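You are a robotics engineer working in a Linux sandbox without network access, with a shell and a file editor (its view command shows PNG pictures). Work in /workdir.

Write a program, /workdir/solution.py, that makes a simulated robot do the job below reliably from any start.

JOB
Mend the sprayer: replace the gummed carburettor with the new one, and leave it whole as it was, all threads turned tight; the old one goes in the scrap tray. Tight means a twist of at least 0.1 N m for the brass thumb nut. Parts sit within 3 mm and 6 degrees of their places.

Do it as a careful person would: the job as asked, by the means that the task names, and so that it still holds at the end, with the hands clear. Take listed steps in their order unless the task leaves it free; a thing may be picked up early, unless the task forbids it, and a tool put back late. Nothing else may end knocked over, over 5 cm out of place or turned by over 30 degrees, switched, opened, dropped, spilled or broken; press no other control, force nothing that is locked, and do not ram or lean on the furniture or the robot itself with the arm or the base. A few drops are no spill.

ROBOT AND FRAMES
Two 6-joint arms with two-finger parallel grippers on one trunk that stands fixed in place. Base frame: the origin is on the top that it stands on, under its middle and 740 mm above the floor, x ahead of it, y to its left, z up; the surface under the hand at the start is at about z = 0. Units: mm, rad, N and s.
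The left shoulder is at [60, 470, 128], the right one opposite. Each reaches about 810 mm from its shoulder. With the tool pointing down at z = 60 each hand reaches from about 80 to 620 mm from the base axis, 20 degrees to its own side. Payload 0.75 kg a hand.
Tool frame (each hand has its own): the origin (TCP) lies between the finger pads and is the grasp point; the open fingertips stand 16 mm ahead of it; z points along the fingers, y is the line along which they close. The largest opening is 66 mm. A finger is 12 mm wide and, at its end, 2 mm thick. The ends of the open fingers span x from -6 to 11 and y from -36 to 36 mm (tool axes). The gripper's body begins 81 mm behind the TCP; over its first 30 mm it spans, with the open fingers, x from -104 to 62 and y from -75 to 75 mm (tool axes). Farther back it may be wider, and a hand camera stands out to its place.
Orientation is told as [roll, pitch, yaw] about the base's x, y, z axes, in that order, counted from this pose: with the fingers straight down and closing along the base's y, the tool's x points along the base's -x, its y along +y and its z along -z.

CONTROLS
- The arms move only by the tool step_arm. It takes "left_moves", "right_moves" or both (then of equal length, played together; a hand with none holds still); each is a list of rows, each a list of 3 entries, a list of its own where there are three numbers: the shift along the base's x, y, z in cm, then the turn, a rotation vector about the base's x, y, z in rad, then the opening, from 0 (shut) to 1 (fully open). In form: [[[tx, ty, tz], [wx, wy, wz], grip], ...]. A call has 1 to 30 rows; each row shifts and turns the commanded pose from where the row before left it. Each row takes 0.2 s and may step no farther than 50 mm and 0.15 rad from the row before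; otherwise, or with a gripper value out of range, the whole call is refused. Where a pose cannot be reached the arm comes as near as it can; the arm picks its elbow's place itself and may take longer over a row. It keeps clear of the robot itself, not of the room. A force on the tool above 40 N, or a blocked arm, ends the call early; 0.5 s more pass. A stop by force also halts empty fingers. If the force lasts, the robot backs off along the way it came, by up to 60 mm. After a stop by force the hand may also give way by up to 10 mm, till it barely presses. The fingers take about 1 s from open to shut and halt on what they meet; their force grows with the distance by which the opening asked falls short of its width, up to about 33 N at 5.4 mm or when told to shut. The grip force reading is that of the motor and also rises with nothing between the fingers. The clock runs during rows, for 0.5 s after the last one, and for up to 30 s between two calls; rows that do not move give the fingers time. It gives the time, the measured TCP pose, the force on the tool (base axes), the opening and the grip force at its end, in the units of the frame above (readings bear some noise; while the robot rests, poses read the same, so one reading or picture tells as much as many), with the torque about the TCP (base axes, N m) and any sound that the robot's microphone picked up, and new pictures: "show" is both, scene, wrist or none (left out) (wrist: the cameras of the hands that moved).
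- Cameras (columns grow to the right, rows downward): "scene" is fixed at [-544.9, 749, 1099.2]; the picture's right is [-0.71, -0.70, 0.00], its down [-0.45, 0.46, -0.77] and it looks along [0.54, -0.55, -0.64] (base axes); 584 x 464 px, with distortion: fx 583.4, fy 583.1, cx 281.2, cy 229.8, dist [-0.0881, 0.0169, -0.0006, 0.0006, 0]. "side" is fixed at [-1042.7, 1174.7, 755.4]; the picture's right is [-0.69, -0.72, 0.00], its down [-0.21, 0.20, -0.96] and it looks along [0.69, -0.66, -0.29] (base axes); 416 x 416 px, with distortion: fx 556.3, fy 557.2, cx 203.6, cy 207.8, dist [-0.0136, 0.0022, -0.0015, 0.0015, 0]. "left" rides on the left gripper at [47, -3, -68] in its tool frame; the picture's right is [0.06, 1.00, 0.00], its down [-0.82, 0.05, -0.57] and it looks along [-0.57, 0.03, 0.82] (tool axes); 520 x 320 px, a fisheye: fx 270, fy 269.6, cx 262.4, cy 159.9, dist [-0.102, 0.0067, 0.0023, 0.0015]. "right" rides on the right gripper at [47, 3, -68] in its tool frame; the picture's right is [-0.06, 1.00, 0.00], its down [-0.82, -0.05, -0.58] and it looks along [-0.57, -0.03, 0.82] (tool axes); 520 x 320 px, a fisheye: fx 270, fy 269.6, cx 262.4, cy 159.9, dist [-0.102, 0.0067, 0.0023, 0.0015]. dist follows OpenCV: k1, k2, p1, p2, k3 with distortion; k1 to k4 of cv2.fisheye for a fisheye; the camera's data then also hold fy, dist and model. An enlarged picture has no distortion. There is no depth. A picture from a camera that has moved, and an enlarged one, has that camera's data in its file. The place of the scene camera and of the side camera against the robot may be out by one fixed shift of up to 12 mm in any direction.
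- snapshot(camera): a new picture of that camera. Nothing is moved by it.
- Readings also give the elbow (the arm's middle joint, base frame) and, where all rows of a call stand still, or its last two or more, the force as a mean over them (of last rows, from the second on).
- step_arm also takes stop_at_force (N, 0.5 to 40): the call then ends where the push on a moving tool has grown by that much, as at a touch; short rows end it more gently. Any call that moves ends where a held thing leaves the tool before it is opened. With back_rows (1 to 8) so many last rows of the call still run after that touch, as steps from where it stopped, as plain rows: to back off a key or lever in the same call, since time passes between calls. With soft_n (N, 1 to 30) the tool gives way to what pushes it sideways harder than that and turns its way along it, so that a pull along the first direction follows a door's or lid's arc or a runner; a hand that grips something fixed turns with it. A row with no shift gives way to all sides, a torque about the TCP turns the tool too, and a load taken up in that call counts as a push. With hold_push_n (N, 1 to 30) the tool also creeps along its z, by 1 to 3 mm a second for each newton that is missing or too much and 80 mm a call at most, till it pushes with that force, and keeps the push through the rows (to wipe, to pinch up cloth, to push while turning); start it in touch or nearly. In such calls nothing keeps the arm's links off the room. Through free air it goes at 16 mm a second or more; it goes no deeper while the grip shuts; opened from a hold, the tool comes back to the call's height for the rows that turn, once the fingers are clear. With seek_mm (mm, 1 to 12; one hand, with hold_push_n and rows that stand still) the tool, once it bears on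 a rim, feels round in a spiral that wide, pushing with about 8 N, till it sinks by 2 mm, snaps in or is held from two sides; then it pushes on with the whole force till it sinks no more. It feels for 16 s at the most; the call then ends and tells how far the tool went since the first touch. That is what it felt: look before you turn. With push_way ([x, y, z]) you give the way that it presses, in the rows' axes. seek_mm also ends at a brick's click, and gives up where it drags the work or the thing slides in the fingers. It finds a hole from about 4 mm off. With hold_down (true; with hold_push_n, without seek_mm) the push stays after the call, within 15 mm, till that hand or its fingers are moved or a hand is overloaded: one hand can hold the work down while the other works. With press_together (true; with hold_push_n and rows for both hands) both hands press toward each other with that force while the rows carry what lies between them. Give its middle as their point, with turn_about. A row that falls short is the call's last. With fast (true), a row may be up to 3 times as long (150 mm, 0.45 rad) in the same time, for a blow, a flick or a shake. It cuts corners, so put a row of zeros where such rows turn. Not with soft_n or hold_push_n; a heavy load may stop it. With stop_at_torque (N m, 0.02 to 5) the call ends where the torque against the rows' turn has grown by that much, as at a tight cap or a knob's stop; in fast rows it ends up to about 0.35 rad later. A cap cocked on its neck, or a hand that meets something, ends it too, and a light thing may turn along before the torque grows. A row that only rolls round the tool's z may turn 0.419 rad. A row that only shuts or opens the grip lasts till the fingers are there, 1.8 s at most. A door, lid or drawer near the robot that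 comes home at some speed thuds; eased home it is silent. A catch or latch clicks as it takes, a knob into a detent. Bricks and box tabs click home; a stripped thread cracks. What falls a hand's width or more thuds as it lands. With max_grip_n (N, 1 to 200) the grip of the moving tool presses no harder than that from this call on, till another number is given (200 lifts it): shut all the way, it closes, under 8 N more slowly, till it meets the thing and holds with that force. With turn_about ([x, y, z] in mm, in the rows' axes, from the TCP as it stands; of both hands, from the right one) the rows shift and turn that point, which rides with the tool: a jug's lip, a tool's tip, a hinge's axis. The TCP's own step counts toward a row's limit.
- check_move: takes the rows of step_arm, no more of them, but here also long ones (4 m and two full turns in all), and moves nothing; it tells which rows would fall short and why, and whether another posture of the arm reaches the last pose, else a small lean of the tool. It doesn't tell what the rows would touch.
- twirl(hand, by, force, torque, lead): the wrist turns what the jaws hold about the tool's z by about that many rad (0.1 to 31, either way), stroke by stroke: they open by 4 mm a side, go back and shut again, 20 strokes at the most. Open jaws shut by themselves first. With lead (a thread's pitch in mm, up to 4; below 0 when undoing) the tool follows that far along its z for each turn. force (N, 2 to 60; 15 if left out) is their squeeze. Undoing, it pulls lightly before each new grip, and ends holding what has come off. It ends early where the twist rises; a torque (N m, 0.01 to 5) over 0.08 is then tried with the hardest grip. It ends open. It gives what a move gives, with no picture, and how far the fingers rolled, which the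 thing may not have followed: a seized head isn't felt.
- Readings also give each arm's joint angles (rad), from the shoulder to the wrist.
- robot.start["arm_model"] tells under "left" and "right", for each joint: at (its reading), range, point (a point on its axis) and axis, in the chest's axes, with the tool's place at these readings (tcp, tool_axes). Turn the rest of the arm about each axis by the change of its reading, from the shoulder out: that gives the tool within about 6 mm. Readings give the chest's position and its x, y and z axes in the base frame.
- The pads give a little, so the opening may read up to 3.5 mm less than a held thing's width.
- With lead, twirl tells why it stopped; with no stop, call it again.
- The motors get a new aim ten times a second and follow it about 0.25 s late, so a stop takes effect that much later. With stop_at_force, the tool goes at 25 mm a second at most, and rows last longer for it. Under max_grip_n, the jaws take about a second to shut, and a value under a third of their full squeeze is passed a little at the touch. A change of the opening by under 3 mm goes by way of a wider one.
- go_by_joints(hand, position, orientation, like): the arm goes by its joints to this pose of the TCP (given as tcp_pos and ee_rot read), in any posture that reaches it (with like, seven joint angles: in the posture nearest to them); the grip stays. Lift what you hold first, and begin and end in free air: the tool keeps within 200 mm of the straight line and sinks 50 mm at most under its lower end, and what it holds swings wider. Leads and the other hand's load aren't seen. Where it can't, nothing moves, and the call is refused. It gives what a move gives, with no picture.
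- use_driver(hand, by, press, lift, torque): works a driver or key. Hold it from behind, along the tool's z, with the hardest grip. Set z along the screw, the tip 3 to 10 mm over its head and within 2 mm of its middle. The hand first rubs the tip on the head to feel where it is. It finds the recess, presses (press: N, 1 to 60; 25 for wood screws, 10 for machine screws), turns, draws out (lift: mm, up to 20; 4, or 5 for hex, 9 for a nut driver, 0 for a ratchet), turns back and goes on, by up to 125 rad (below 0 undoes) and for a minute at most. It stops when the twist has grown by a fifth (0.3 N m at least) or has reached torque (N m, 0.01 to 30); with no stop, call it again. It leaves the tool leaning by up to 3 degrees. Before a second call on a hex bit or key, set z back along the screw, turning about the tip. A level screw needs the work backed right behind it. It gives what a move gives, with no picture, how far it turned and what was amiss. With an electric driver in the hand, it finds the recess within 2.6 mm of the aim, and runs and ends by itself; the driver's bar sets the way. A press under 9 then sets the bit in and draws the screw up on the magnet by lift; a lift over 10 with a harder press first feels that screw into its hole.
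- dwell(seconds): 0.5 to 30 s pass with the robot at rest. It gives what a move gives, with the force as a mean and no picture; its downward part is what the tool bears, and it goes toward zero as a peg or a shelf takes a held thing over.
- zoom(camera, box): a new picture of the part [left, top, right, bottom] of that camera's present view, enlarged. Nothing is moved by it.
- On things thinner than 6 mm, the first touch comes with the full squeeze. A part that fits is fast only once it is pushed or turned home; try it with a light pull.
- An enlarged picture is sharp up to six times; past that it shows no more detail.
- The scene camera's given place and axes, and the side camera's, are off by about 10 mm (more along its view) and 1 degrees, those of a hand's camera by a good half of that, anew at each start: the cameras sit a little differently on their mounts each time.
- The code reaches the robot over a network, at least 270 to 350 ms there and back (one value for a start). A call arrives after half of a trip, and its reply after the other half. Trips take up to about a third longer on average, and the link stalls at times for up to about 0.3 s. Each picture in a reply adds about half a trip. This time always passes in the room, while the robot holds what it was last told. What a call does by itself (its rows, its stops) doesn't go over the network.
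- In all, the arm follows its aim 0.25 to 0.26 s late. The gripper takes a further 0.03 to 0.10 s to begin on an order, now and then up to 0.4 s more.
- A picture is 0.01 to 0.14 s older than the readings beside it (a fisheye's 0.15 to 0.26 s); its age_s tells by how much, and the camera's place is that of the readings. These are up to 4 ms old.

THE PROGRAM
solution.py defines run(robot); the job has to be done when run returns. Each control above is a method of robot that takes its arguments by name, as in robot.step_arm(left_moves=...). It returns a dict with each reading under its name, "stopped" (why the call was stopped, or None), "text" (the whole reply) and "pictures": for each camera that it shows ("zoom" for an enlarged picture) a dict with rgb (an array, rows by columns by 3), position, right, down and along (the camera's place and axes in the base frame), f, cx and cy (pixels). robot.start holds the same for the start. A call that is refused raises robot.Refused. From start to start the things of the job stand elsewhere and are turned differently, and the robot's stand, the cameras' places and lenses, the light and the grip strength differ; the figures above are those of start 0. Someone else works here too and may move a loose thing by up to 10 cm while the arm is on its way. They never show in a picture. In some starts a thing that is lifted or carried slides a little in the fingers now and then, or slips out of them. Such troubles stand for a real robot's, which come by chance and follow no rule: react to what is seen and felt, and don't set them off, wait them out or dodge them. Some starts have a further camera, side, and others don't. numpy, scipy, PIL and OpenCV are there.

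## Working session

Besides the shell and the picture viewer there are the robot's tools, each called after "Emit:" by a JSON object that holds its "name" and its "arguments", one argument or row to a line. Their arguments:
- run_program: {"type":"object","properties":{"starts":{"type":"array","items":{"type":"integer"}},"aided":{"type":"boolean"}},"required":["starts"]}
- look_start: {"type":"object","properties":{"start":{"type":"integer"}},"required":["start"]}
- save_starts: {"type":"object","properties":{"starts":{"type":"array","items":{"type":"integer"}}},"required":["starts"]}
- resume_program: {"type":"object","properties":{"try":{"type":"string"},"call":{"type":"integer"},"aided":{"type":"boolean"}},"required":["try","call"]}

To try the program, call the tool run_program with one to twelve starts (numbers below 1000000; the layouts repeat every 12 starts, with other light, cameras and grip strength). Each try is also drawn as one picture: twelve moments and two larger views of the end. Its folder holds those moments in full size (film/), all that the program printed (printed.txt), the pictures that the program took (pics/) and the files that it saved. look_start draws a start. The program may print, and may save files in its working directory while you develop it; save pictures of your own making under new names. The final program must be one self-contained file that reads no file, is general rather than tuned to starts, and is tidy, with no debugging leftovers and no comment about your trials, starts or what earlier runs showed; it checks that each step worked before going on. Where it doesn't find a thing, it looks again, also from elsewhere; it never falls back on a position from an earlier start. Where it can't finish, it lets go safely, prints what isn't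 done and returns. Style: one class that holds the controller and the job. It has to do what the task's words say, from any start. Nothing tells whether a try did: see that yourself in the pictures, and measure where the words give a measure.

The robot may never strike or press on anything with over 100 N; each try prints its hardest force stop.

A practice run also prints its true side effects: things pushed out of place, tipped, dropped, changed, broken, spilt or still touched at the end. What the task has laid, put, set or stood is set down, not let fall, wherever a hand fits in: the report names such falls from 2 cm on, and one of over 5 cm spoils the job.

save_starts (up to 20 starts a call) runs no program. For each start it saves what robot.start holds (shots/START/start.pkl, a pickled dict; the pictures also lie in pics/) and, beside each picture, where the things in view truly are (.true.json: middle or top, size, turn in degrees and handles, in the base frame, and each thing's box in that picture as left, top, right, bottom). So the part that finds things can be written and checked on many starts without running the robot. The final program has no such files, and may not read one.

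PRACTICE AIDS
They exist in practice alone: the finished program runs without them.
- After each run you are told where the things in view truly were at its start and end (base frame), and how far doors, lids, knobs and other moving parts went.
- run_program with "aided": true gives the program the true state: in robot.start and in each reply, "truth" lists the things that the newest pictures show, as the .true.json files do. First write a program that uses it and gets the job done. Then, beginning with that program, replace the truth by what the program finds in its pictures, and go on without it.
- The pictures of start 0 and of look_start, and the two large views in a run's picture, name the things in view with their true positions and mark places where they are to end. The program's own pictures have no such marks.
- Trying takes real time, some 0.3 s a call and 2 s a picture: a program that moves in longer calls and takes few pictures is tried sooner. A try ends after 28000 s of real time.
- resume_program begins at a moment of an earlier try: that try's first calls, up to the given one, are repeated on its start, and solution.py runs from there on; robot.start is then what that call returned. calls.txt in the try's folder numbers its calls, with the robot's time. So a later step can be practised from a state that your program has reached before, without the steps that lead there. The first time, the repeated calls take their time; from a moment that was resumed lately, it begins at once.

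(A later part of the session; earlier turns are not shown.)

View /workdir/runs/059_start312016/film.png

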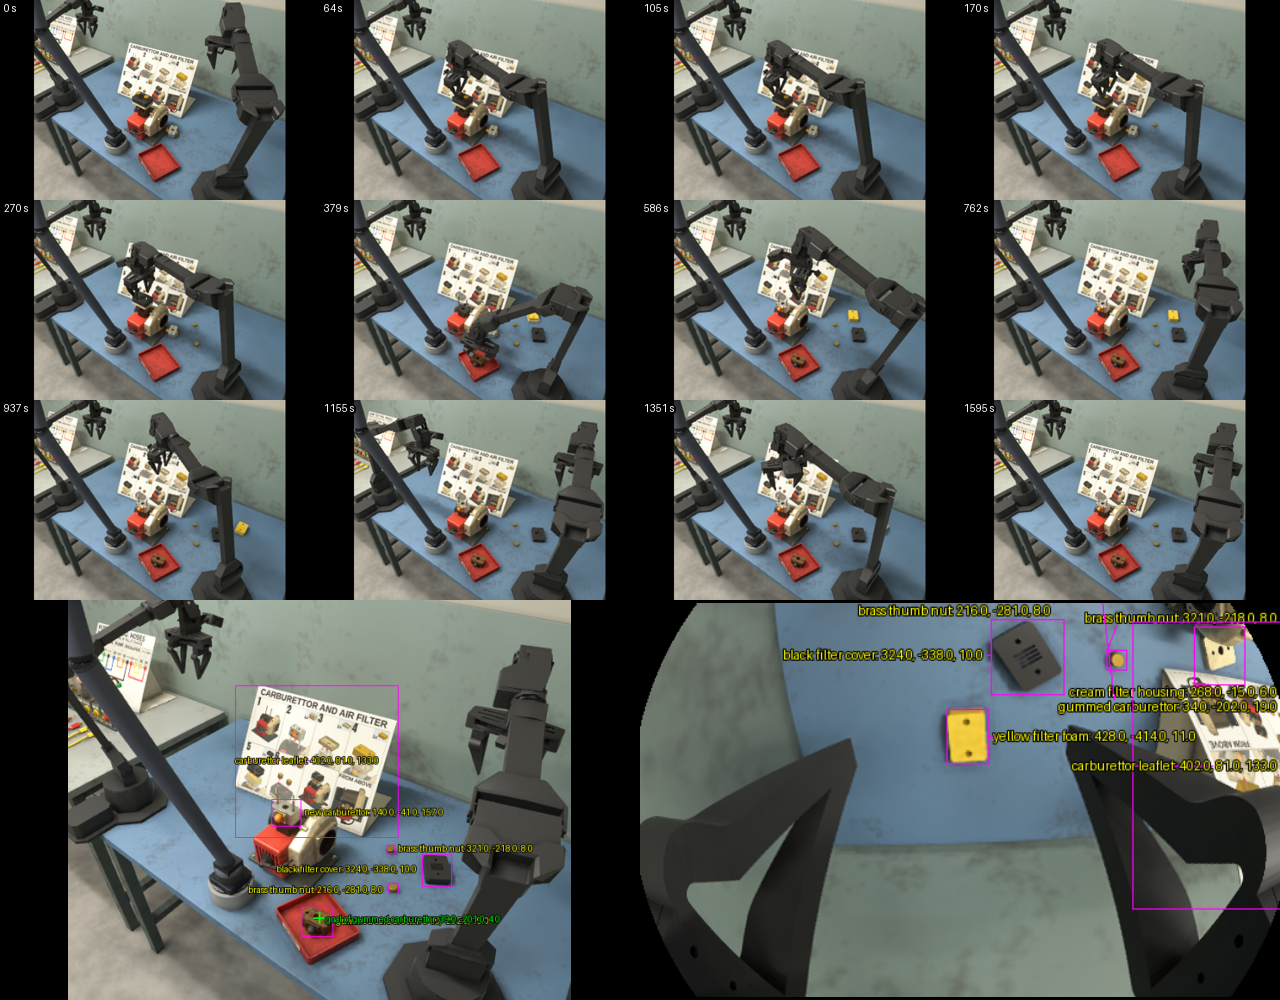

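```bash
cd /workdir; sed -n 1,620p prog.py
```

```text
"""Mends the sprayer: swaps its gummed carburettor for the new one and puts filter and nuts back."""
from itertools import chain, product
from types import SimpleNamespace

import cv2
import numpy as np
from scipy.spatial.transform import Rotation

# ---------------------------------------------------------------- poses

UP = np.array([0, 0, 1.0])


def pose(p=(0, 0, 0), R=None):
    T = np.eye(4)
    T[:3, 3] = p
    if R is not None:
        T[:3, :3] = R
    return T


def rx(a):
    c, s = np.cos(a), np.sin(a)
    return np.array([[1, 0, 0], [0, c, -s], [0, s, c]])


def ry(a):
    c, s = np.cos(a), np.sin(a)
    return np.array([[c, 0, s], [0, 1, 0], [-s, 0, c]])


def rz(a):
    c, s = np.cos(a), np.sin(a)
    return np.array([[c, -s, 0], [s, c, 0], [0, 0, 1]])


def level(x, y, z, yaw=0.0):
    return pose((x, y, z), rz(yaw))


def yaw_of(T):
    return np.arctan2(T[1, 0], T[0, 0])


def inv(T):
    return pose(-T[:3, :3].T @ T[:3, 3], T[:3, :3].T)


def carry(T, P):
    return np.asarray(P, float) @ T[:3, :3].T + T[:3, 3]


def rotvec(R):
    return Rotation.from_matrix(R).as_rotvec()


def twist(x):
    return pose(x[:3], cv2.Rodrigues(np.array(x[3:], float))[0])


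def untwist(T):
    return np.r_[T[:3, 3], rotvec(T[:3, :3])]


def raised(T, dz, up=UP):
    return pose(dz * up) @ T


def unit(v):
    return v / (np.linalg.norm(v, axis=-1, keepdims=True) + 1e-12)


def wrap(a):
    return (a + np.pi) % (2 * np.pi) - np.pi


def apart(A, B):
    return np.linalg.norm(A[:2, 3] - B[:2, 3])


def steps(d, w=(0, 0, 0), pace=25.0):
    """A shift d and a turn w, cut into rows of at most pace."""
    d, w = np.asarray(d, float), np.asarray(w, float)
    n = int(max(np.ceil(np.linalg.norm(d) / pace), np.ceil(np.linalg.norm(w) / 0.145), 1))
    return [(d / n, w / n)] * n


def between(A, B):
    return B[:3, 3] - A[:3, 3], rotvec(B[:3, :3] @ A[:3, :3].T)


# ---------------------------------------------------------------- arm

DOWN = np.diag([-1.0, 1.0, -1.0])
SIDE = {"left": -1, "right": 1}
OTHER = {"left": "right", "right": "left"}
UPPER, CRANK, FORE, HAND = np.hypot(300, 60), np.arctan2(60, 300), 300.0, 199.8
JAWS, TIPS, FOOT = 66.0, 16.0, 568.0
LEAST = np.array([-3.0, -1.75, CRANK + 0.33, -2.0, 0.3, -2.95])
MOST = np.array([3.0, 1.2, 3.0, 2.0, 2.14, 2.95])
SLACK = np.array([0, 0, 0.13, 0, 0.04, 0])
# Per arm: joint offsets, sag, and the shift and turn of the hand's camera.
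ARM_SPREAD = np.r_[[0.025, 0.02, 0.02, 0.04, 0.03, 0.04], [0.008, 0.012, 0.008], [0.4, 0.3, 0.7], [0.005] * 3]


def shoulder(hand):
    return np.array([60.0, -470.0 * SIDE[hand], 128.0])


def forward(hand, q):
    g = SIDE[hand]
    waist = rz(g * q[0])
    elbow = shoulder(hand) + waist @ ry(q[1] + CRANK)[:, 2] * UPPER
    R = waist @ ry(q[1] + q[2])
    wrist = elbow + R[:, 2] * FORE
    R = R @ rz(g * q[3]) @ ry(q[4]) @ rz(g * q[5])
    return pose(wrist + R[:, 2] * HAND, R)


def joints(hand, T):
    g = SIDE[hand]
    d = T[:3, 3] - T[:3, 2] * HAND - shoulder(hand)
    span = min(np.linalg.norm(d), UPPER + FORE - 1e-3)
    waist = np.arctan2(d[1], d[0])
    upper = np.arctan2(np.hypot(d[0], d[1]), d[2])
    upper -= np.arccos((UPPER**2 + span**2 - FORE**2) / (2 * UPPER * span))
    bend = np.pi - np.arccos((UPPER**2 + FORE**2 - span**2) / (2 * UPPER * FORE))
    M = (rz(waist) @ ry(upper + bend)).T @ T[:3, :3]
    return np.array([g * waist, upper - CRANK, bend + CRANK, g * np.arctan2(M[1, 2], M[0, 2]),
                     np.arccos(np.clip(M[2, 2], -1, 1)), g * np.arctan2(M[2, 1], -M[2, 0])])


def downward(x, y, z, yaw=0.0):
    return pose((x, y, z), rz(yaw) @ DOWN)


def heading(T):
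    return np.arctan2(-T[1, 0], -T[0, 0])


def overhang(q):
    """How far from the robot's middle the upper arm stands out sideways when it leans back."""
    return 470 + (17 - 300 * np.sin(q[1])) * np.sin(q[0]) + 42 * abs(np.cos(q[0]))


def joint_error(q, k):
    """How far the joints truly stand from their readings: offsets k[:6], sag k[6:9]."""
    tool = np.sin(q[1] + q[2] + q[4])
    fore = np.sin(q[1] + q[2]) + 0.25 * tool
    upper = fore + 1.5 * np.sin(q[1] + CRANK)
    return k[:6] + np.array([0, k[6] * upper, k[7] * fore, 0, k[8] * tool, 0])


# ---------------------------------------------------------------- cameras

def make_view(picture):
    axes = np.array([picture["right"], picture["down"], picture["along"]]).T
    rgb = np.ascontiguousarray(picture["rgb"])
    soft = cv2.GaussianBlur(np.sqrt(rgb.astype(np.float32) + 8) * 16, (0, 0), 0.8)
    r, g, b = np.moveaxis(np.log(cv2.GaussianBlur(rgb.astype(np.float32), (0, 0), 0.8) + 10), 2, 0)
    return SimpleNamespace(
        tone=np.dstack([r - g, b - g, (r + g + b) / 3]),
        rgb=rgb, gx=cv2.Sobel(soft, cv2.CV_32F, 1, 0) / 8, gy=cv2.Sobel(soft, cv2.CV_32F, 0, 1) / 8,
        f=np.array([picture["f"], picture.get("fy", picture["f"])]),
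        c=np.array([picture["cx"], picture["cy"]]), dist=picture.get("dist"),
        fisheye=picture.get("model") == "fisheye", blind=np.zeros(rgb.shape[:2], bool),
        pose=pose(picture["position"], Rotation.from_matrix(axes).as_matrix()))


def project(view, P):
    k = view.dist
    if view.fisheye:
        r = np.hypot(P[..., 0], P[..., 1]) + 1e-9
        t = np.arctan2(r, P[..., 2])
        u = t * t
        xy = P[..., :2] * (t * (1 + u * (k[0] + u * (k[1] + u * (k[2] + u * k[3])))) / r)[..., None]
    else:
        xy = P[..., :2] / np.maximum(P[..., 2:], 1e-3)
        if k is not None:
            u = np.minimum((xy * xy).sum(-1, keepdims=True), 1.5)
            xy = xy * (1 + u * (k[0] + u * k[1]))
    return xy * view.f + view.c


def sight_line(view, uv):
    want = (np.asarray(uv, float) - view.c) / view.f
    xy = want.copy()
    for _ in range(12):
        if view.fisheye:
            t = np.linalg.norm(xy, axis=-1, keepdims=True) + 1e-9
            ray = np.concatenate([xy * np.sin(t) / t, np.cos(t)], -1)
        else:
            ray = unit(np.concatenate([xy, np.ones_like(xy[..., :1])], -1))
        xy += want - (project(view, ray) - view.c) / view.f
    return ray


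def sample(image, uv, how=cv2.INTER_LINEAR):
    m = uv.reshape(-1, uv.shape[-2], 2).astype(np.float32)
    out = np.concatenate([cv2.remap(image, m[i:i + 30000], None, how) for i in range(0, len(m), 30000)])
    return out.reshape(uv.shape[:-1] + image.shape[2:])


# ---------------------------------------------------------------- shapes and their outlines

def rounded(a, b, r, at=(0, 0)):
    t = (np.linspace(0, np.pi / 2, 6) + np.arange(4)[:, None] * np.pi / 2)
    corners = np.array([[1, 1], [-1, 1], [-1, -1], [1, -1]]) * [a / 2 - r, b / 2 - r]
    return (corners[:, None] + r * np.stack([np.cos(t), np.sin(t)], -1)).reshape(-1, 2) + at


def circle(r, at=(0, 0)):
    t = np.arange(24) * np.pi / 12
    return r * np.c_[np.cos(t), np.sin(t)] + at


def trace(polygon, z, step):
    """Points (first three columns) and directions (last three) along a level polygon."""
    e = np.roll(polygon, -1, 0) - polygon
    ends = np.r_[0, np.cumsum(np.linalg.norm(e, axis=1))]
    n = max(int(ends[-1] / step), 14)
    t = (np.arange(n) + 0.5) * ends[-1] / n
    i = np.searchsorted(ends, t) - 1
    return np.c_[polygon[i] + unit(e[i]) * (t - ends[i])[:, None], np.full(n, z), unit(e[i]), np.zeros(n)]


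def prism(polygon, z0, z1, edges="top bottom side", marks=(), step=2.0, play=0.0):
    """An upright convex solid; edges names the ones that show, marks are openings in its top.

    A shape is a list of solids. Its first one may have play: it can lie that far aside against the others.
    """
    e = unit(np.roll(polygon, -1, 0) - polygon)
    n = np.c_[e[:, 1], -e[:, 0]]
    lines = [np.zeros((0, 6))] + [trace(m, z1, step) for m in marks]
    lines += [trace(polygon, z, step) for z, name in ((z1, "top"), (z0, "bottom")) if name in edges]
    heights = np.arange(z0 + step / 2, z1, step) if "side" in edges else []
    return SimpleNamespace(
        lines=np.concatenate(lines), play=play,
        corners=np.reshape([[*corner, z, 0, 0, 1] for corner in polygon for z in heights], (len(n), -1, 6)),
        normals=np.r_[np.c_[n, np.zeros(len(n))], [[0, 0, 1], [0, 0, -1]]],
        offsets=np.r_[(n * polygon).sum(1), z1, -z0])


def moved(shape, T):
    def shifted(lines):
        return np.concatenate([carry(T, lines[..., :3]), lines[..., 3:] @ T[:3, :3].T], -1)

    return [SimpleNamespace(lines=shifted(s.lines), play=s.play, corners=shifted(s.corners),
                            normals=s.normals @ T[:3, :3].T, offsets=s.offsets - s.normals @ inv(T)[:3, 3])
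            for s in shape]


def hidden(solid, eye, P):
    """Which of the points P the solid hides from the eye."""
    rate = (P - eye) @ solid.normals.T
    t = (solid.offsets - 0.05 - solid.normals @ eye) / np.where(rate == 0, 1e-9, rate)
    enter, leave = np.where(rate < 0, t, 0).max(1), np.where(rate >= 0, t, 9).min(1)
    return (enter < leave) & (enter < 1 - 0.3 / np.linalg.norm(P - eye, axis=1))


def outline(view, T, shape):
    """The points and directions of the edges of shape that show when it stands at T in the camera's frame."""
    eye = inv(T)[:3, 3]
    solids = [s for s in shape if s.normals is not None]
    lines = [s.lines for s in shape]
    for s in solids:
        facing = s.normals[:-2] @ eye > s.offsets[:-2]
        lines.append(s.corners[facing != np.roll(facing, 1)].reshape(-1, 6))
    lines = np.concatenate(lines)
    uv = project(view, carry(T, lines[:, :3]))
    keep = ((uv > 3) & (uv < np.array(view.blind.shape[::-1]) - 4)).all(1)
    lines, uv = lines[keep], uv[keep].astype(int)
    lines = lines[~view.blind[uv[:, 1], uv[:, 0]]]
    for s in solids:
        lines = lines[~hidden(s, eye, lines[:, :3])]
    return lines[:, :3], lines[:, 3:]


def edge_pixels(view, T, P, D):
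    uv = project(view, carry(T, P))
    t = unit(project(view, carry(T, P + 0.2 * D)) - uv)
    return uv, np.stack([t[..., 1], -t[..., 0]], -1)


def edge_strength(view, uv, n, how=cv2.INTER_CUBIC):
    gx, gy = sample(view.gx, uv, how), sample(view.gy, uv, how)
    across = np.linalg.norm(gx * n[..., :1] + gy * n[..., 1:], axis=-1)
    along = np.linalg.norm(gx * n[..., 1:] - gy * n[..., :1], axis=-1)
    return np.maximum(across - 0.5 * along, 0)


def slide(view, T, shape, reach, turns=(0,), scales=(1,)):
    """Poses near T, best first, at which the outline lies on edges after a shift of up to reach pixels."""
    P, D = outline(view, T, shape)
    if len(P) < 12:
        return [T]
    pick = np.linspace(0, len(P) - 1, min(len(P), 90)).astype(int)
    P, D = P[pick], D[pick]
    s = np.arange(-reach, reach + 1, 2.0)
    shifts = np.stack(np.meshgrid(s, s), -1).reshape(-1, 2)
    found = []
    for turn in turns:
        for scale in scales:
            middle = carry(T, P.mean(0))
            T1 = pose(middle * (scale - 1)) @ T @ level(0, 0, 0, turn)
            uv, n = edge_pixels(view, T1, P, D)
            score = np.tanh(edge_strength(view, uv + shifts[:, None], n, cv2.INTER_LINEAR) / 6).mean(1)
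            middle = carry(T1, P.mean(0))
            there = sight_line(view, project(view, middle) + shifts[score.argmax()]) * np.linalg.norm(middle)
            found.append((score.max(), pose(there - middle) @ T1))
    return [T1 for _, T1 in sorted(found, key=lambda f: -f[0])]


def fit(view, T, shape, prior, spread, ranges=(6, 4, 3, 2, 2)):
    """Draws the outline of shape onto the picture's edges; spread is the covariance of the prior pose."""
    stiffness = np.linalg.inv(spread)
    for reach in ranges:
        P, D = outline(view, T, shape)
        if len(P) < 12:
            return SimpleNamespace(T=T, score=0.0, information=np.zeros((6, 6)), doubt=0.0)
        uv, n = edge_pixels(view, T, P, D)
        s = np.arange(-reach - 1.5, reach + 1.51, 0.5)
        profile = edge_strength(view, uv[:, None] + s[:, None] * n[:, None], n[:, None])
        a, b, c = profile[:, :-2], profile[:, 1:-1], profile[:, 2:]
        place = s[1:-1] + np.clip(0.25 * (a - c) / np.minimum(a - 2 * b + c, -1e-6), -0.5, 0.5)
        merit = np.where((b >= a) & (b > c), np.tanh(np.maximum(b - 1, 0) / 6), 0)
        rows = np.arange(len(P))
        for step in range(5):
            across = [((project(view, carry(T @ twist(e), P)) - uv) * n).sum(1)
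                      for e in np.r_[np.zeros((1, 6)), np.eye(6) * 1e-4]]
            J = (np.array(across[1:]) - across[0]).T / 1e-4
            gap = across[0][:, None] - place
            weight = merit / (1 + (gap / max(reach * 0.5 * 0.85**step, 0.7))**2)**1.5
            best = weight.argmax(1)
            gap, weight = gap[rows, best], weight[rows, best] * 0.25
            information = J.T @ (J * weight[:, None])
            off = untwist(inv(prior) @ T)
            T = T @ twist(-np.linalg.solve(information + stiffness, J.T @ (weight * gap) + stiffness @ off))
    close = abs(gap) < np.maximum(0.6 * view.f[0] / np.linalg.norm(carry(T, P), axis=1), 1)
    good = close & (merit[rows, best] > 0.15)
    return SimpleNamespace(T=T, score=good.mean(), information=information, doubt=off @ stiffness @ off)


def worth(found):
    return found.score - 0.004 * found.doubt


def best_fit(view, starts, shape, prior, spread):
    best = max((fit(view, T, shape, prior, spread) for T in starts), key=worth)
    if shape[0].play:
        fits = []
        for d in ground((0, 0), shape[0].play, shape[0].play / 2).reshape(-1, 2):
            fits.append(fit(view, best.T, moved(shape[:1], level(*d, 0)) + shape[1:], prior, spread, (4, 2, 2)))
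            fits[-1].doubt += 4 * d @ d
        best = max(fits, key=worth)
    return best


def settle(view, T, shape, reach, play):
    """The fit of shape from a rough guess T in the base frame."""
    T = inv(view.pose) @ T
    return fit(view, slide(view, T, shape, reach)[0], shape, T, sigmas(*play))


def sigmas(*s):
    return np.diag(np.square(s))


# Straight edges of one finger that the hand's camera sees, from the middle of its gripping face.
FINGER_EDGES = np.array([[[7.6, 0.0, 16.0], [-0.4, 0.0, 16.0]], [[-1.4, 0.04, 14.01], [-25.06, 6.45, -52.76]],
                         [[9.13, 2.25, 14.64], [18.61, 23.8, -33.7]], [[10.8, 5.96, -43.42], [19.44, 7.16, -52.66]],
                         [[16.21, 7.47, -55.8], [2.0, 7.06, -55.91]]])
FINGER_RIM = np.array([[-25.4, 6.5, -53], [-1.4, 0, 14], [-1.4, 0, 16], [9.1, 0, 16], [9.1, 2.3, 16],
                       [18.6, 24, -33.7], [34, 30, -45], [34, 45, -60], [4, 45, -60]])


def finger_shape(opening):
    t = np.linspace(0.03, 0.97, 20)[:, None, None]
    P = (FINGER_EDGES[:, 0] * (1 - t) + FINGER_EDGES[:, 1] * t).reshape(-1, 3) + [0, opening / 2, 0]
    lines = np.c_[P, np.tile(unit(FINGER_EDGES[:, 1] - FINGER_EDGES[:, 0]), (20, 1))]
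    return [SimpleNamespace(lines=np.r_[lines, lines * [1, -1, 1, 1, -1, 1]], normals=None)]


def finger_mask(view, eye, opening):
    mask = np.zeros(view.blind.shape, np.uint8)
    rim = np.linspace(FINGER_RIM, np.roll(FINGER_RIM, -1, 0), 12, axis=1).reshape(-1, 3) + [0, opening / 2, 0]
    for g in (1, -1):
        cv2.fillPoly(mask, [np.int32(project(view, carry(inv(eye), rim * [1, g, 1])).round())], 1)
    return cv2.dilate(mask, np.ones((7, 7))) > 0


# ---------------------------------------------------------------- finding things by their colours

def ramp(x, low, high):
    return np.clip((x - low) / (high - low), 0, 1) * 2 - 1


def colours(view, bench):
    """How well each pixel matches each colour, from -1 to 1; bench is the tint of the bench in this camera.

    "other" is all but the bench, and "part" all but the bench and the tray.
    """
    red, blue, light = np.moveaxis(view.tone, 2, 0)
    glare = ramp(view.rgb[..., 0].astype(np.float32), 215, 245)
    other = np.maximum(ramp(np.linalg.norm(view.tone[..., :2] - bench, axis=2), 0.13, 0.27), glare)
    plain = light[(other < 0) & ~view.blind]
    light = light - np.median(plain if len(plain) > 500 else light)
    window = np.ones((21, 21))
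    paper = cv2.morphologyEx(np.minimum(ramp(light, 0.05, 0.35), other), cv2.MORPH_CLOSE, window)
    ink = cv2.dilate(cv2.morphologyEx(light, cv2.MORPH_BLACKHAT, window[:9, :9]), np.ones((41, 41)))
    tray = ramp(red + np.minimum(blue, 0), 0.25, 0.55)
    return {"other": other, "red": tray, "part": np.minimum(other, -tray), "dark": ramp(-light, 0.1, 0.5),
            "brass": np.maximum(np.minimum(ramp(-blue, 0.25, 0.55), ramp(red + blue, 0.4, 0.1)), glare),
            "orange": np.minimum(ramp(red, 0.1, 0.35), ramp(-blue, 0.15, 0.45)),
            "print": np.minimum(paper, ramp(ink, 0.15, 0.35))}


def ground(centre, radius, cell):
    s = np.arange(-int(radius / cell), int(radius / cell) + 1) * cell
    return np.stack(np.meshgrid(s, s), -1) + centre


def lookup(view, xy, z):
    """The pixels of the points xy at the height z, and whether the view shows them."""
    P = carry(inv(view.pose), np.concatenate([xy, np.full(xy.shape[:-1] + (1,), z)], -1))
    uv = project(view, P)
    return uv, (sample(np.float32(~view.blind), uv) > 0.99) & (P[..., 2] > 0.45 * np.linalg.norm(P, axis=-1))


def plan(views, colour, xy, z):
    """One colour at the points xy of the level z, as the views show it; 0 where none does."""
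    total, count = 0, 0
    for view in views:
        uv, seen = lookup(view, xy, z)
        total, count = total + seen * sample(view.colours[colour], uv), count + seen
    return np.float32(total / np.maximum(count, 1))


def search(views, pattern, centre, radius, cell, turns, floor=0.0):
    """The four best level poses of a pattern on a floor within radius of centre, each with its score (1 at best).

    A pattern's layers are: colour, height, polygon, width of a rim that lacks the colour, weight.
    """
    size = max(np.linalg.norm(polygon, axis=1).max() + rim for _, _, polygon, rim, _ in pattern)
    xy = ground(centre, radius + size, cell)
    half = int(size / cell) + 1
    plans = [plan(views, colour, xy, floor + z) for colour, z, *_ in pattern]
    best, turned = np.full(xy.shape[:2], -9.0), np.zeros(xy.shape[:2])
    for turn in turns:
        score = 0
        for layer, (_, _, polygon, rim, weight) in zip(plans, pattern):
            mask = np.zeros((2 * half + 1,) * 2, np.uint8)
            corners = polygon @ rz(turn)[:2, :2].T / cell + half
            cv2.fillPoly(mask, [np.int32(corners * 16)], 1, shift=4)
            kernel = mask / mask.sum()
            if rim:
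                around = (cv2.distanceTransform(1 - mask, cv2.DIST_L2, 5) <= rim / cell) & (mask == 0)
                kernel = (kernel - around / around.sum()) / 2
            score = score + weight * cv2.filter2D(layer, -1, kernel)
        best, turned = np.maximum(best, score), np.where(score > best, turn, turned)
    best[np.linalg.norm(xy - centre, axis=2) > radius] = -9
    found = []
    for _ in range(4):
        i = np.unravel_index(best.argmax(), best.shape)
        found.append((level(*xy[i], floor, turned[i]), best[i] / sum(abs(layer[4]) for layer in pattern)))
        best[np.linalg.norm(xy - xy[i], axis=2) < max(0.4 * size, 20)] = -9
    return found


def patch(x0, x1, y0, y1):
    return np.array([[x0, y0], [x1, y0], [x1, y1], [x0, y1]], float)


def angles(n, span=2 * np.pi):
    return np.arange(n) * span / n


# ---------------------------------------------------------------- room to move

def box(x0, x1, y0, y1, z0, z1, margin=0.0, frame=np.eye(4)):
    low, high = np.array([x0, y0, z0], float), np.array([x1, y1, z1], float)
    return SimpleNamespace(T=frame @ pose((low + high) / 2), half=(high - low) / 2, margin=margin)


def placed(T, boxes):
    return [SimpleNamespace(T=T @ b.T, half=b.half, margin=b.margin) for b in boxes]


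def skin(b, n=3):
    s = np.linspace(-1, 1, n)
    return carry(b.T, np.stack(np.meshgrid(s, s, s), -1).reshape(-1, 3) * (b.half + b.margin))


def distance(boxes, P):
    """How far each of the points P lies from the nearest box."""
    T = np.array([b.T for b in boxes])
    d = abs((P - T[:, None, :3, 3]) @ T[:, :3, :3]) - np.array([b.half for b in boxes])[:, None]
    d = np.linalg.norm(np.maximum(d, 0), axis=2) + np.minimum(d.max(2), 0)
    return (d - np.array([b.margin for b in boxes])[:, None]).min(0)


def covered(view, boxes):
    """The pixels that the boxes cover."""
    mask = np.zeros(view.blind.shape, np.uint8)
    for b in boxes:
        P = carry(inv(view.pose), skin(b, 7))
        P = P[P[:, 2] > 0.3 * np.linalg.norm(P, axis=1)]
        if len(P):
            cv2.fillConvexPoly(mask, cv2.convexHull(np.int32(project(view, P))), 1)
    return mask > 0


# Balls (x, y, z, radius) that fill a finger, from its gripping face, and the rest of the hand.
FINGER = np.array([[3.5, 1, 12, 5], [3, 3, 0, 8], [2, 6, -15, 12], [0, 10, -35, 18], [0, 8, -60, 24]])
PALM = np.array([[0, y, -88, 28] for y in (-52, -26, 0, 26, 52)]
                + [[51, 0, -83, 16], [-82, 0, -121, 33], [0, 0, -130, 36], [0, 0, -175, 36]])


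def arm_balls(hand, T, opening, q):
    finger = FINGER + [0, opening / 2, 0, 0]
    balls = np.r_[finger, finger * [1, -1, 1, 1], PALM]
    elbow = shoulder(hand) + rz(SIDE[hand] * q[0]) @ ry(q[1] + CRANK)[:, 2] * UPPER
    forearm = np.linspace(carry(T, (0, 0, -HAND)), elbow, 12)
    return np.r_[carry(T, balls[:, :3]), forearm], np.r_[balls[:, 3], [30] * 12]


ROBOT = [box(-38, 38, -38, 38, 0, 32, 10), box(-15, 15, -15, 15, 0, 70, 20),
         box(0, 0, 0, 0, 0, 510, 24, pose((0, 0, 75), ry(-0.319)))]
ROBOT += [box(0, 120, y - 60, y + 60, 0, top, margin) for y in (-470, 470) for top, margin in ((0, 45), (150, 18))]


# ---------------------------------------------------------------- the things; each frame lies in the thing's underside

STUD = 22.0
CARB_Z, HOUSING_Z, FOAM_Z, COVER_Z, NUT_Z, STUD_TIP = 142.0, 172.0, 175.5, 184.0, 204.0, 213.0
THREAD, TRAY_FLOOR = 6.0, 4.0


def holes(r):
    return [circle(r, (x, 0)) for x in (-STUD, STUD)]


def tub(height, floor, marks):
    """A half of the air filter, open side up; only its floor, which has the marks, hides anything."""
    base = prism(rounded(76, 56, 7.5), 0, floor, "bottom", marks)
    rims = [trace(rim, height, 2.0) for rim in (rounded(76, 56, 7.5), rounded(70, 50, 4.5))]
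    base.lines = np.concatenate([base.lines] + rims)
    return [base]


NUT = [prism(circle(9.6), 3, 14.6, "top side", step=1.5)]
NUT_WITH_COLLAR = [prism(circle(9.8), 0, 11.6, step=1.5),
                   prism(circle(6.8), 11.6, 15, "top side", marks=[circle(2.7)], step=1.5)]
SLOTS = [rounded(3, 30, 1.45, (x, 0)) for x in (-8.1, -2.7, 2.7, 8.1)]
COVER = [prism(rounded(76, 56, 7.5), 0, 20, marks=SLOTS + holes(3.35))]
FOAM = [prism(rounded(66, 46, 4.2), 0, 21, "top side", marks=holes(4.4))]
HOUSING = [prism(rounded(66, 46, 4.2), 3.5, 24.5, "top side", marks=holes(4.4), play=1.8),
           prism(rounded(76, 56, 7.5), 0, 12)]
CARB = [prism(rounded(57, 31.9, 5.8), 0, 30, marks=holes(3.35) + [circle(7.5)], step=1.5),
        prism(rounded(31, 4, 0.1, (0, -18)), 2, 28, ""), prism(circle(8.5, (0, -25)), 7, 23, "")]
FLANGE = [prism(rounded(60, 36, 7), CARB_Z - 8, CARB_Z, "top", marks=[circle(7.5)], step=1.5)]

ENGINE = [box(*sides, 0, top) for *sides, top in (
    (-88, 94, -51, 92, 10), (33, 63, -46, 122, 143), (63, 76, 0, 80, 118), (-75, 35, -5, 92, 122),
    (-44, 34, -66, 0, 106), (-12, 62, -88, -45, 85), (-30, 30, -18, 18, CARB_Z), (-25, 25, -3, 3, NUT_Z))]
ENGINE += [box(x - 3, x + 3, -3, 3, NUT_Z, STUD_TIP) for x in (-STUD, STUD)]
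ENGINE_FAR = [("brass", 212, hole, 0, 0.5) for hole in holes(9)] + [
    ("dark", 195, patch(-36, 36, -26, 26), 0, 1), ("dark", 80, patch(-70, 30, 10, 85), 0, 1),
    ("red", 80, patch(-40, 30, -62, -20), 0, 1.5), ("red", 80, patch(-70, 63, 20, 110), 0, -0.7),
    ("other", 70, patch(-70, 63, -60, 100), 0, 1)]
ENGINE_TOP = [("brass", 217, hole, 6, 1) for hole in holes(9.5)] + [("other", 204, patch(-38, 38, -28, 28), 0, 0.5)]
COWL = [("red", 106, patch(-40, 30, -62, -30), 0, 1)]


def grasps(width, tips, yaws, leans=(0,), shifts=(0,), handy=False, back=3.0):
    """Ways to take a part, with the fingertips that high and shifted along it; a handy one also serves to fit it."""
    return [SimpleNamespace(T=downward(x, 0, tips, yaw) @ pose(R=ry(lean)) @ pose((-back, 0, -TIPS)),
                            width=width, jaws=min(width + 22, JAWS), handy=handy, then=None)
            for x in shifts for lean in leans for yaw in yaws]


def tipping(width, at, yaws, form, frame):
    """Ways to take a part aslant at a point; put down aslant the other way, it rests in the form with that frame."""
    grasp = grasps(width, -3.5, [0], handy=True)[0]
    return [SimpleNamespace(**{**vars(grasp), "T": turn @ pose(at, ry(0.7)) @ grasp.T, "then": (form, turn @ frame)})
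            for turn in (level(0, 0, 0, yaw) for yaw in yaws)]


def nut_forms():
    """The ways in which a nut can rest: upright, on its side with its cap toward +x, and upside down.

    A form's stances are the poses from which its outline is tried.
    """
    to_side, to_upright = pose((-9.3, 0, 6), ry(np.pi / 2)), pose((-9, 0, 9.3), ry(np.pi / 2))
    upright = dict(shape=NUT, turns=[0.0], stances=[pose()], height=15,
                   grasps=grasps(18.3, 4, angles(12), handy=True, back=1) + grasps(18.3, 5, angles(12), (0.4, -0.4)))
    side = dict(shape=moved(NUT_WITH_COLLAR, inv(to_side)), turns=angles(24), height=19,
                stances=[level(0, 0, 0, turn) for turn in angles(24)],
                grasps=tipping(18.3, (0, 0, 9), [0], upright, to_upright) + grasps(18.3, 5, angles(2), (0, 0.4, -0.4))
                + grasps(16.5, 5, angles(2) + np.pi / 2, (0, 0.4, -0.4)))
    upturned = dict(upright, shape=moved(NUT, level(0, 0, -3)),
                    grasps=tipping(18.3, (0, 0, 9), angles(12), side, to_side)
                    + grasps(18.3, 4, angles(12), (0, 0.4, -0.4)))
    return upright, side, upturned


UPRIGHT, ON_SIDE, UPTURNED = nut_forms()


def shows_bore(view, T):
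    """Whether a nut that stands at T in the camera's frame has its dark bore on top."""
    rings = [carry(T, trace(circle(r), 15, 1)[None, :, :3]) for r in (5.5, 1.2)]
    face, bore = (np.median(sample(view.tone[..., 2], project(view, ring))) for ring in rings)
    return face - bore > 0.5


def make_nut(x):
    return SimpleNamespace(
        name="thumb nut", kind="nut", at="engine", seat=level(x, 0, NUT_Z), boxes=[box(-3, 3, -3, 3, 7, 8, 7)],
        pattern=[("brass", 14, circle(9.5), 8, 1), ("part", 10, circle(11), 10, 1)],
```

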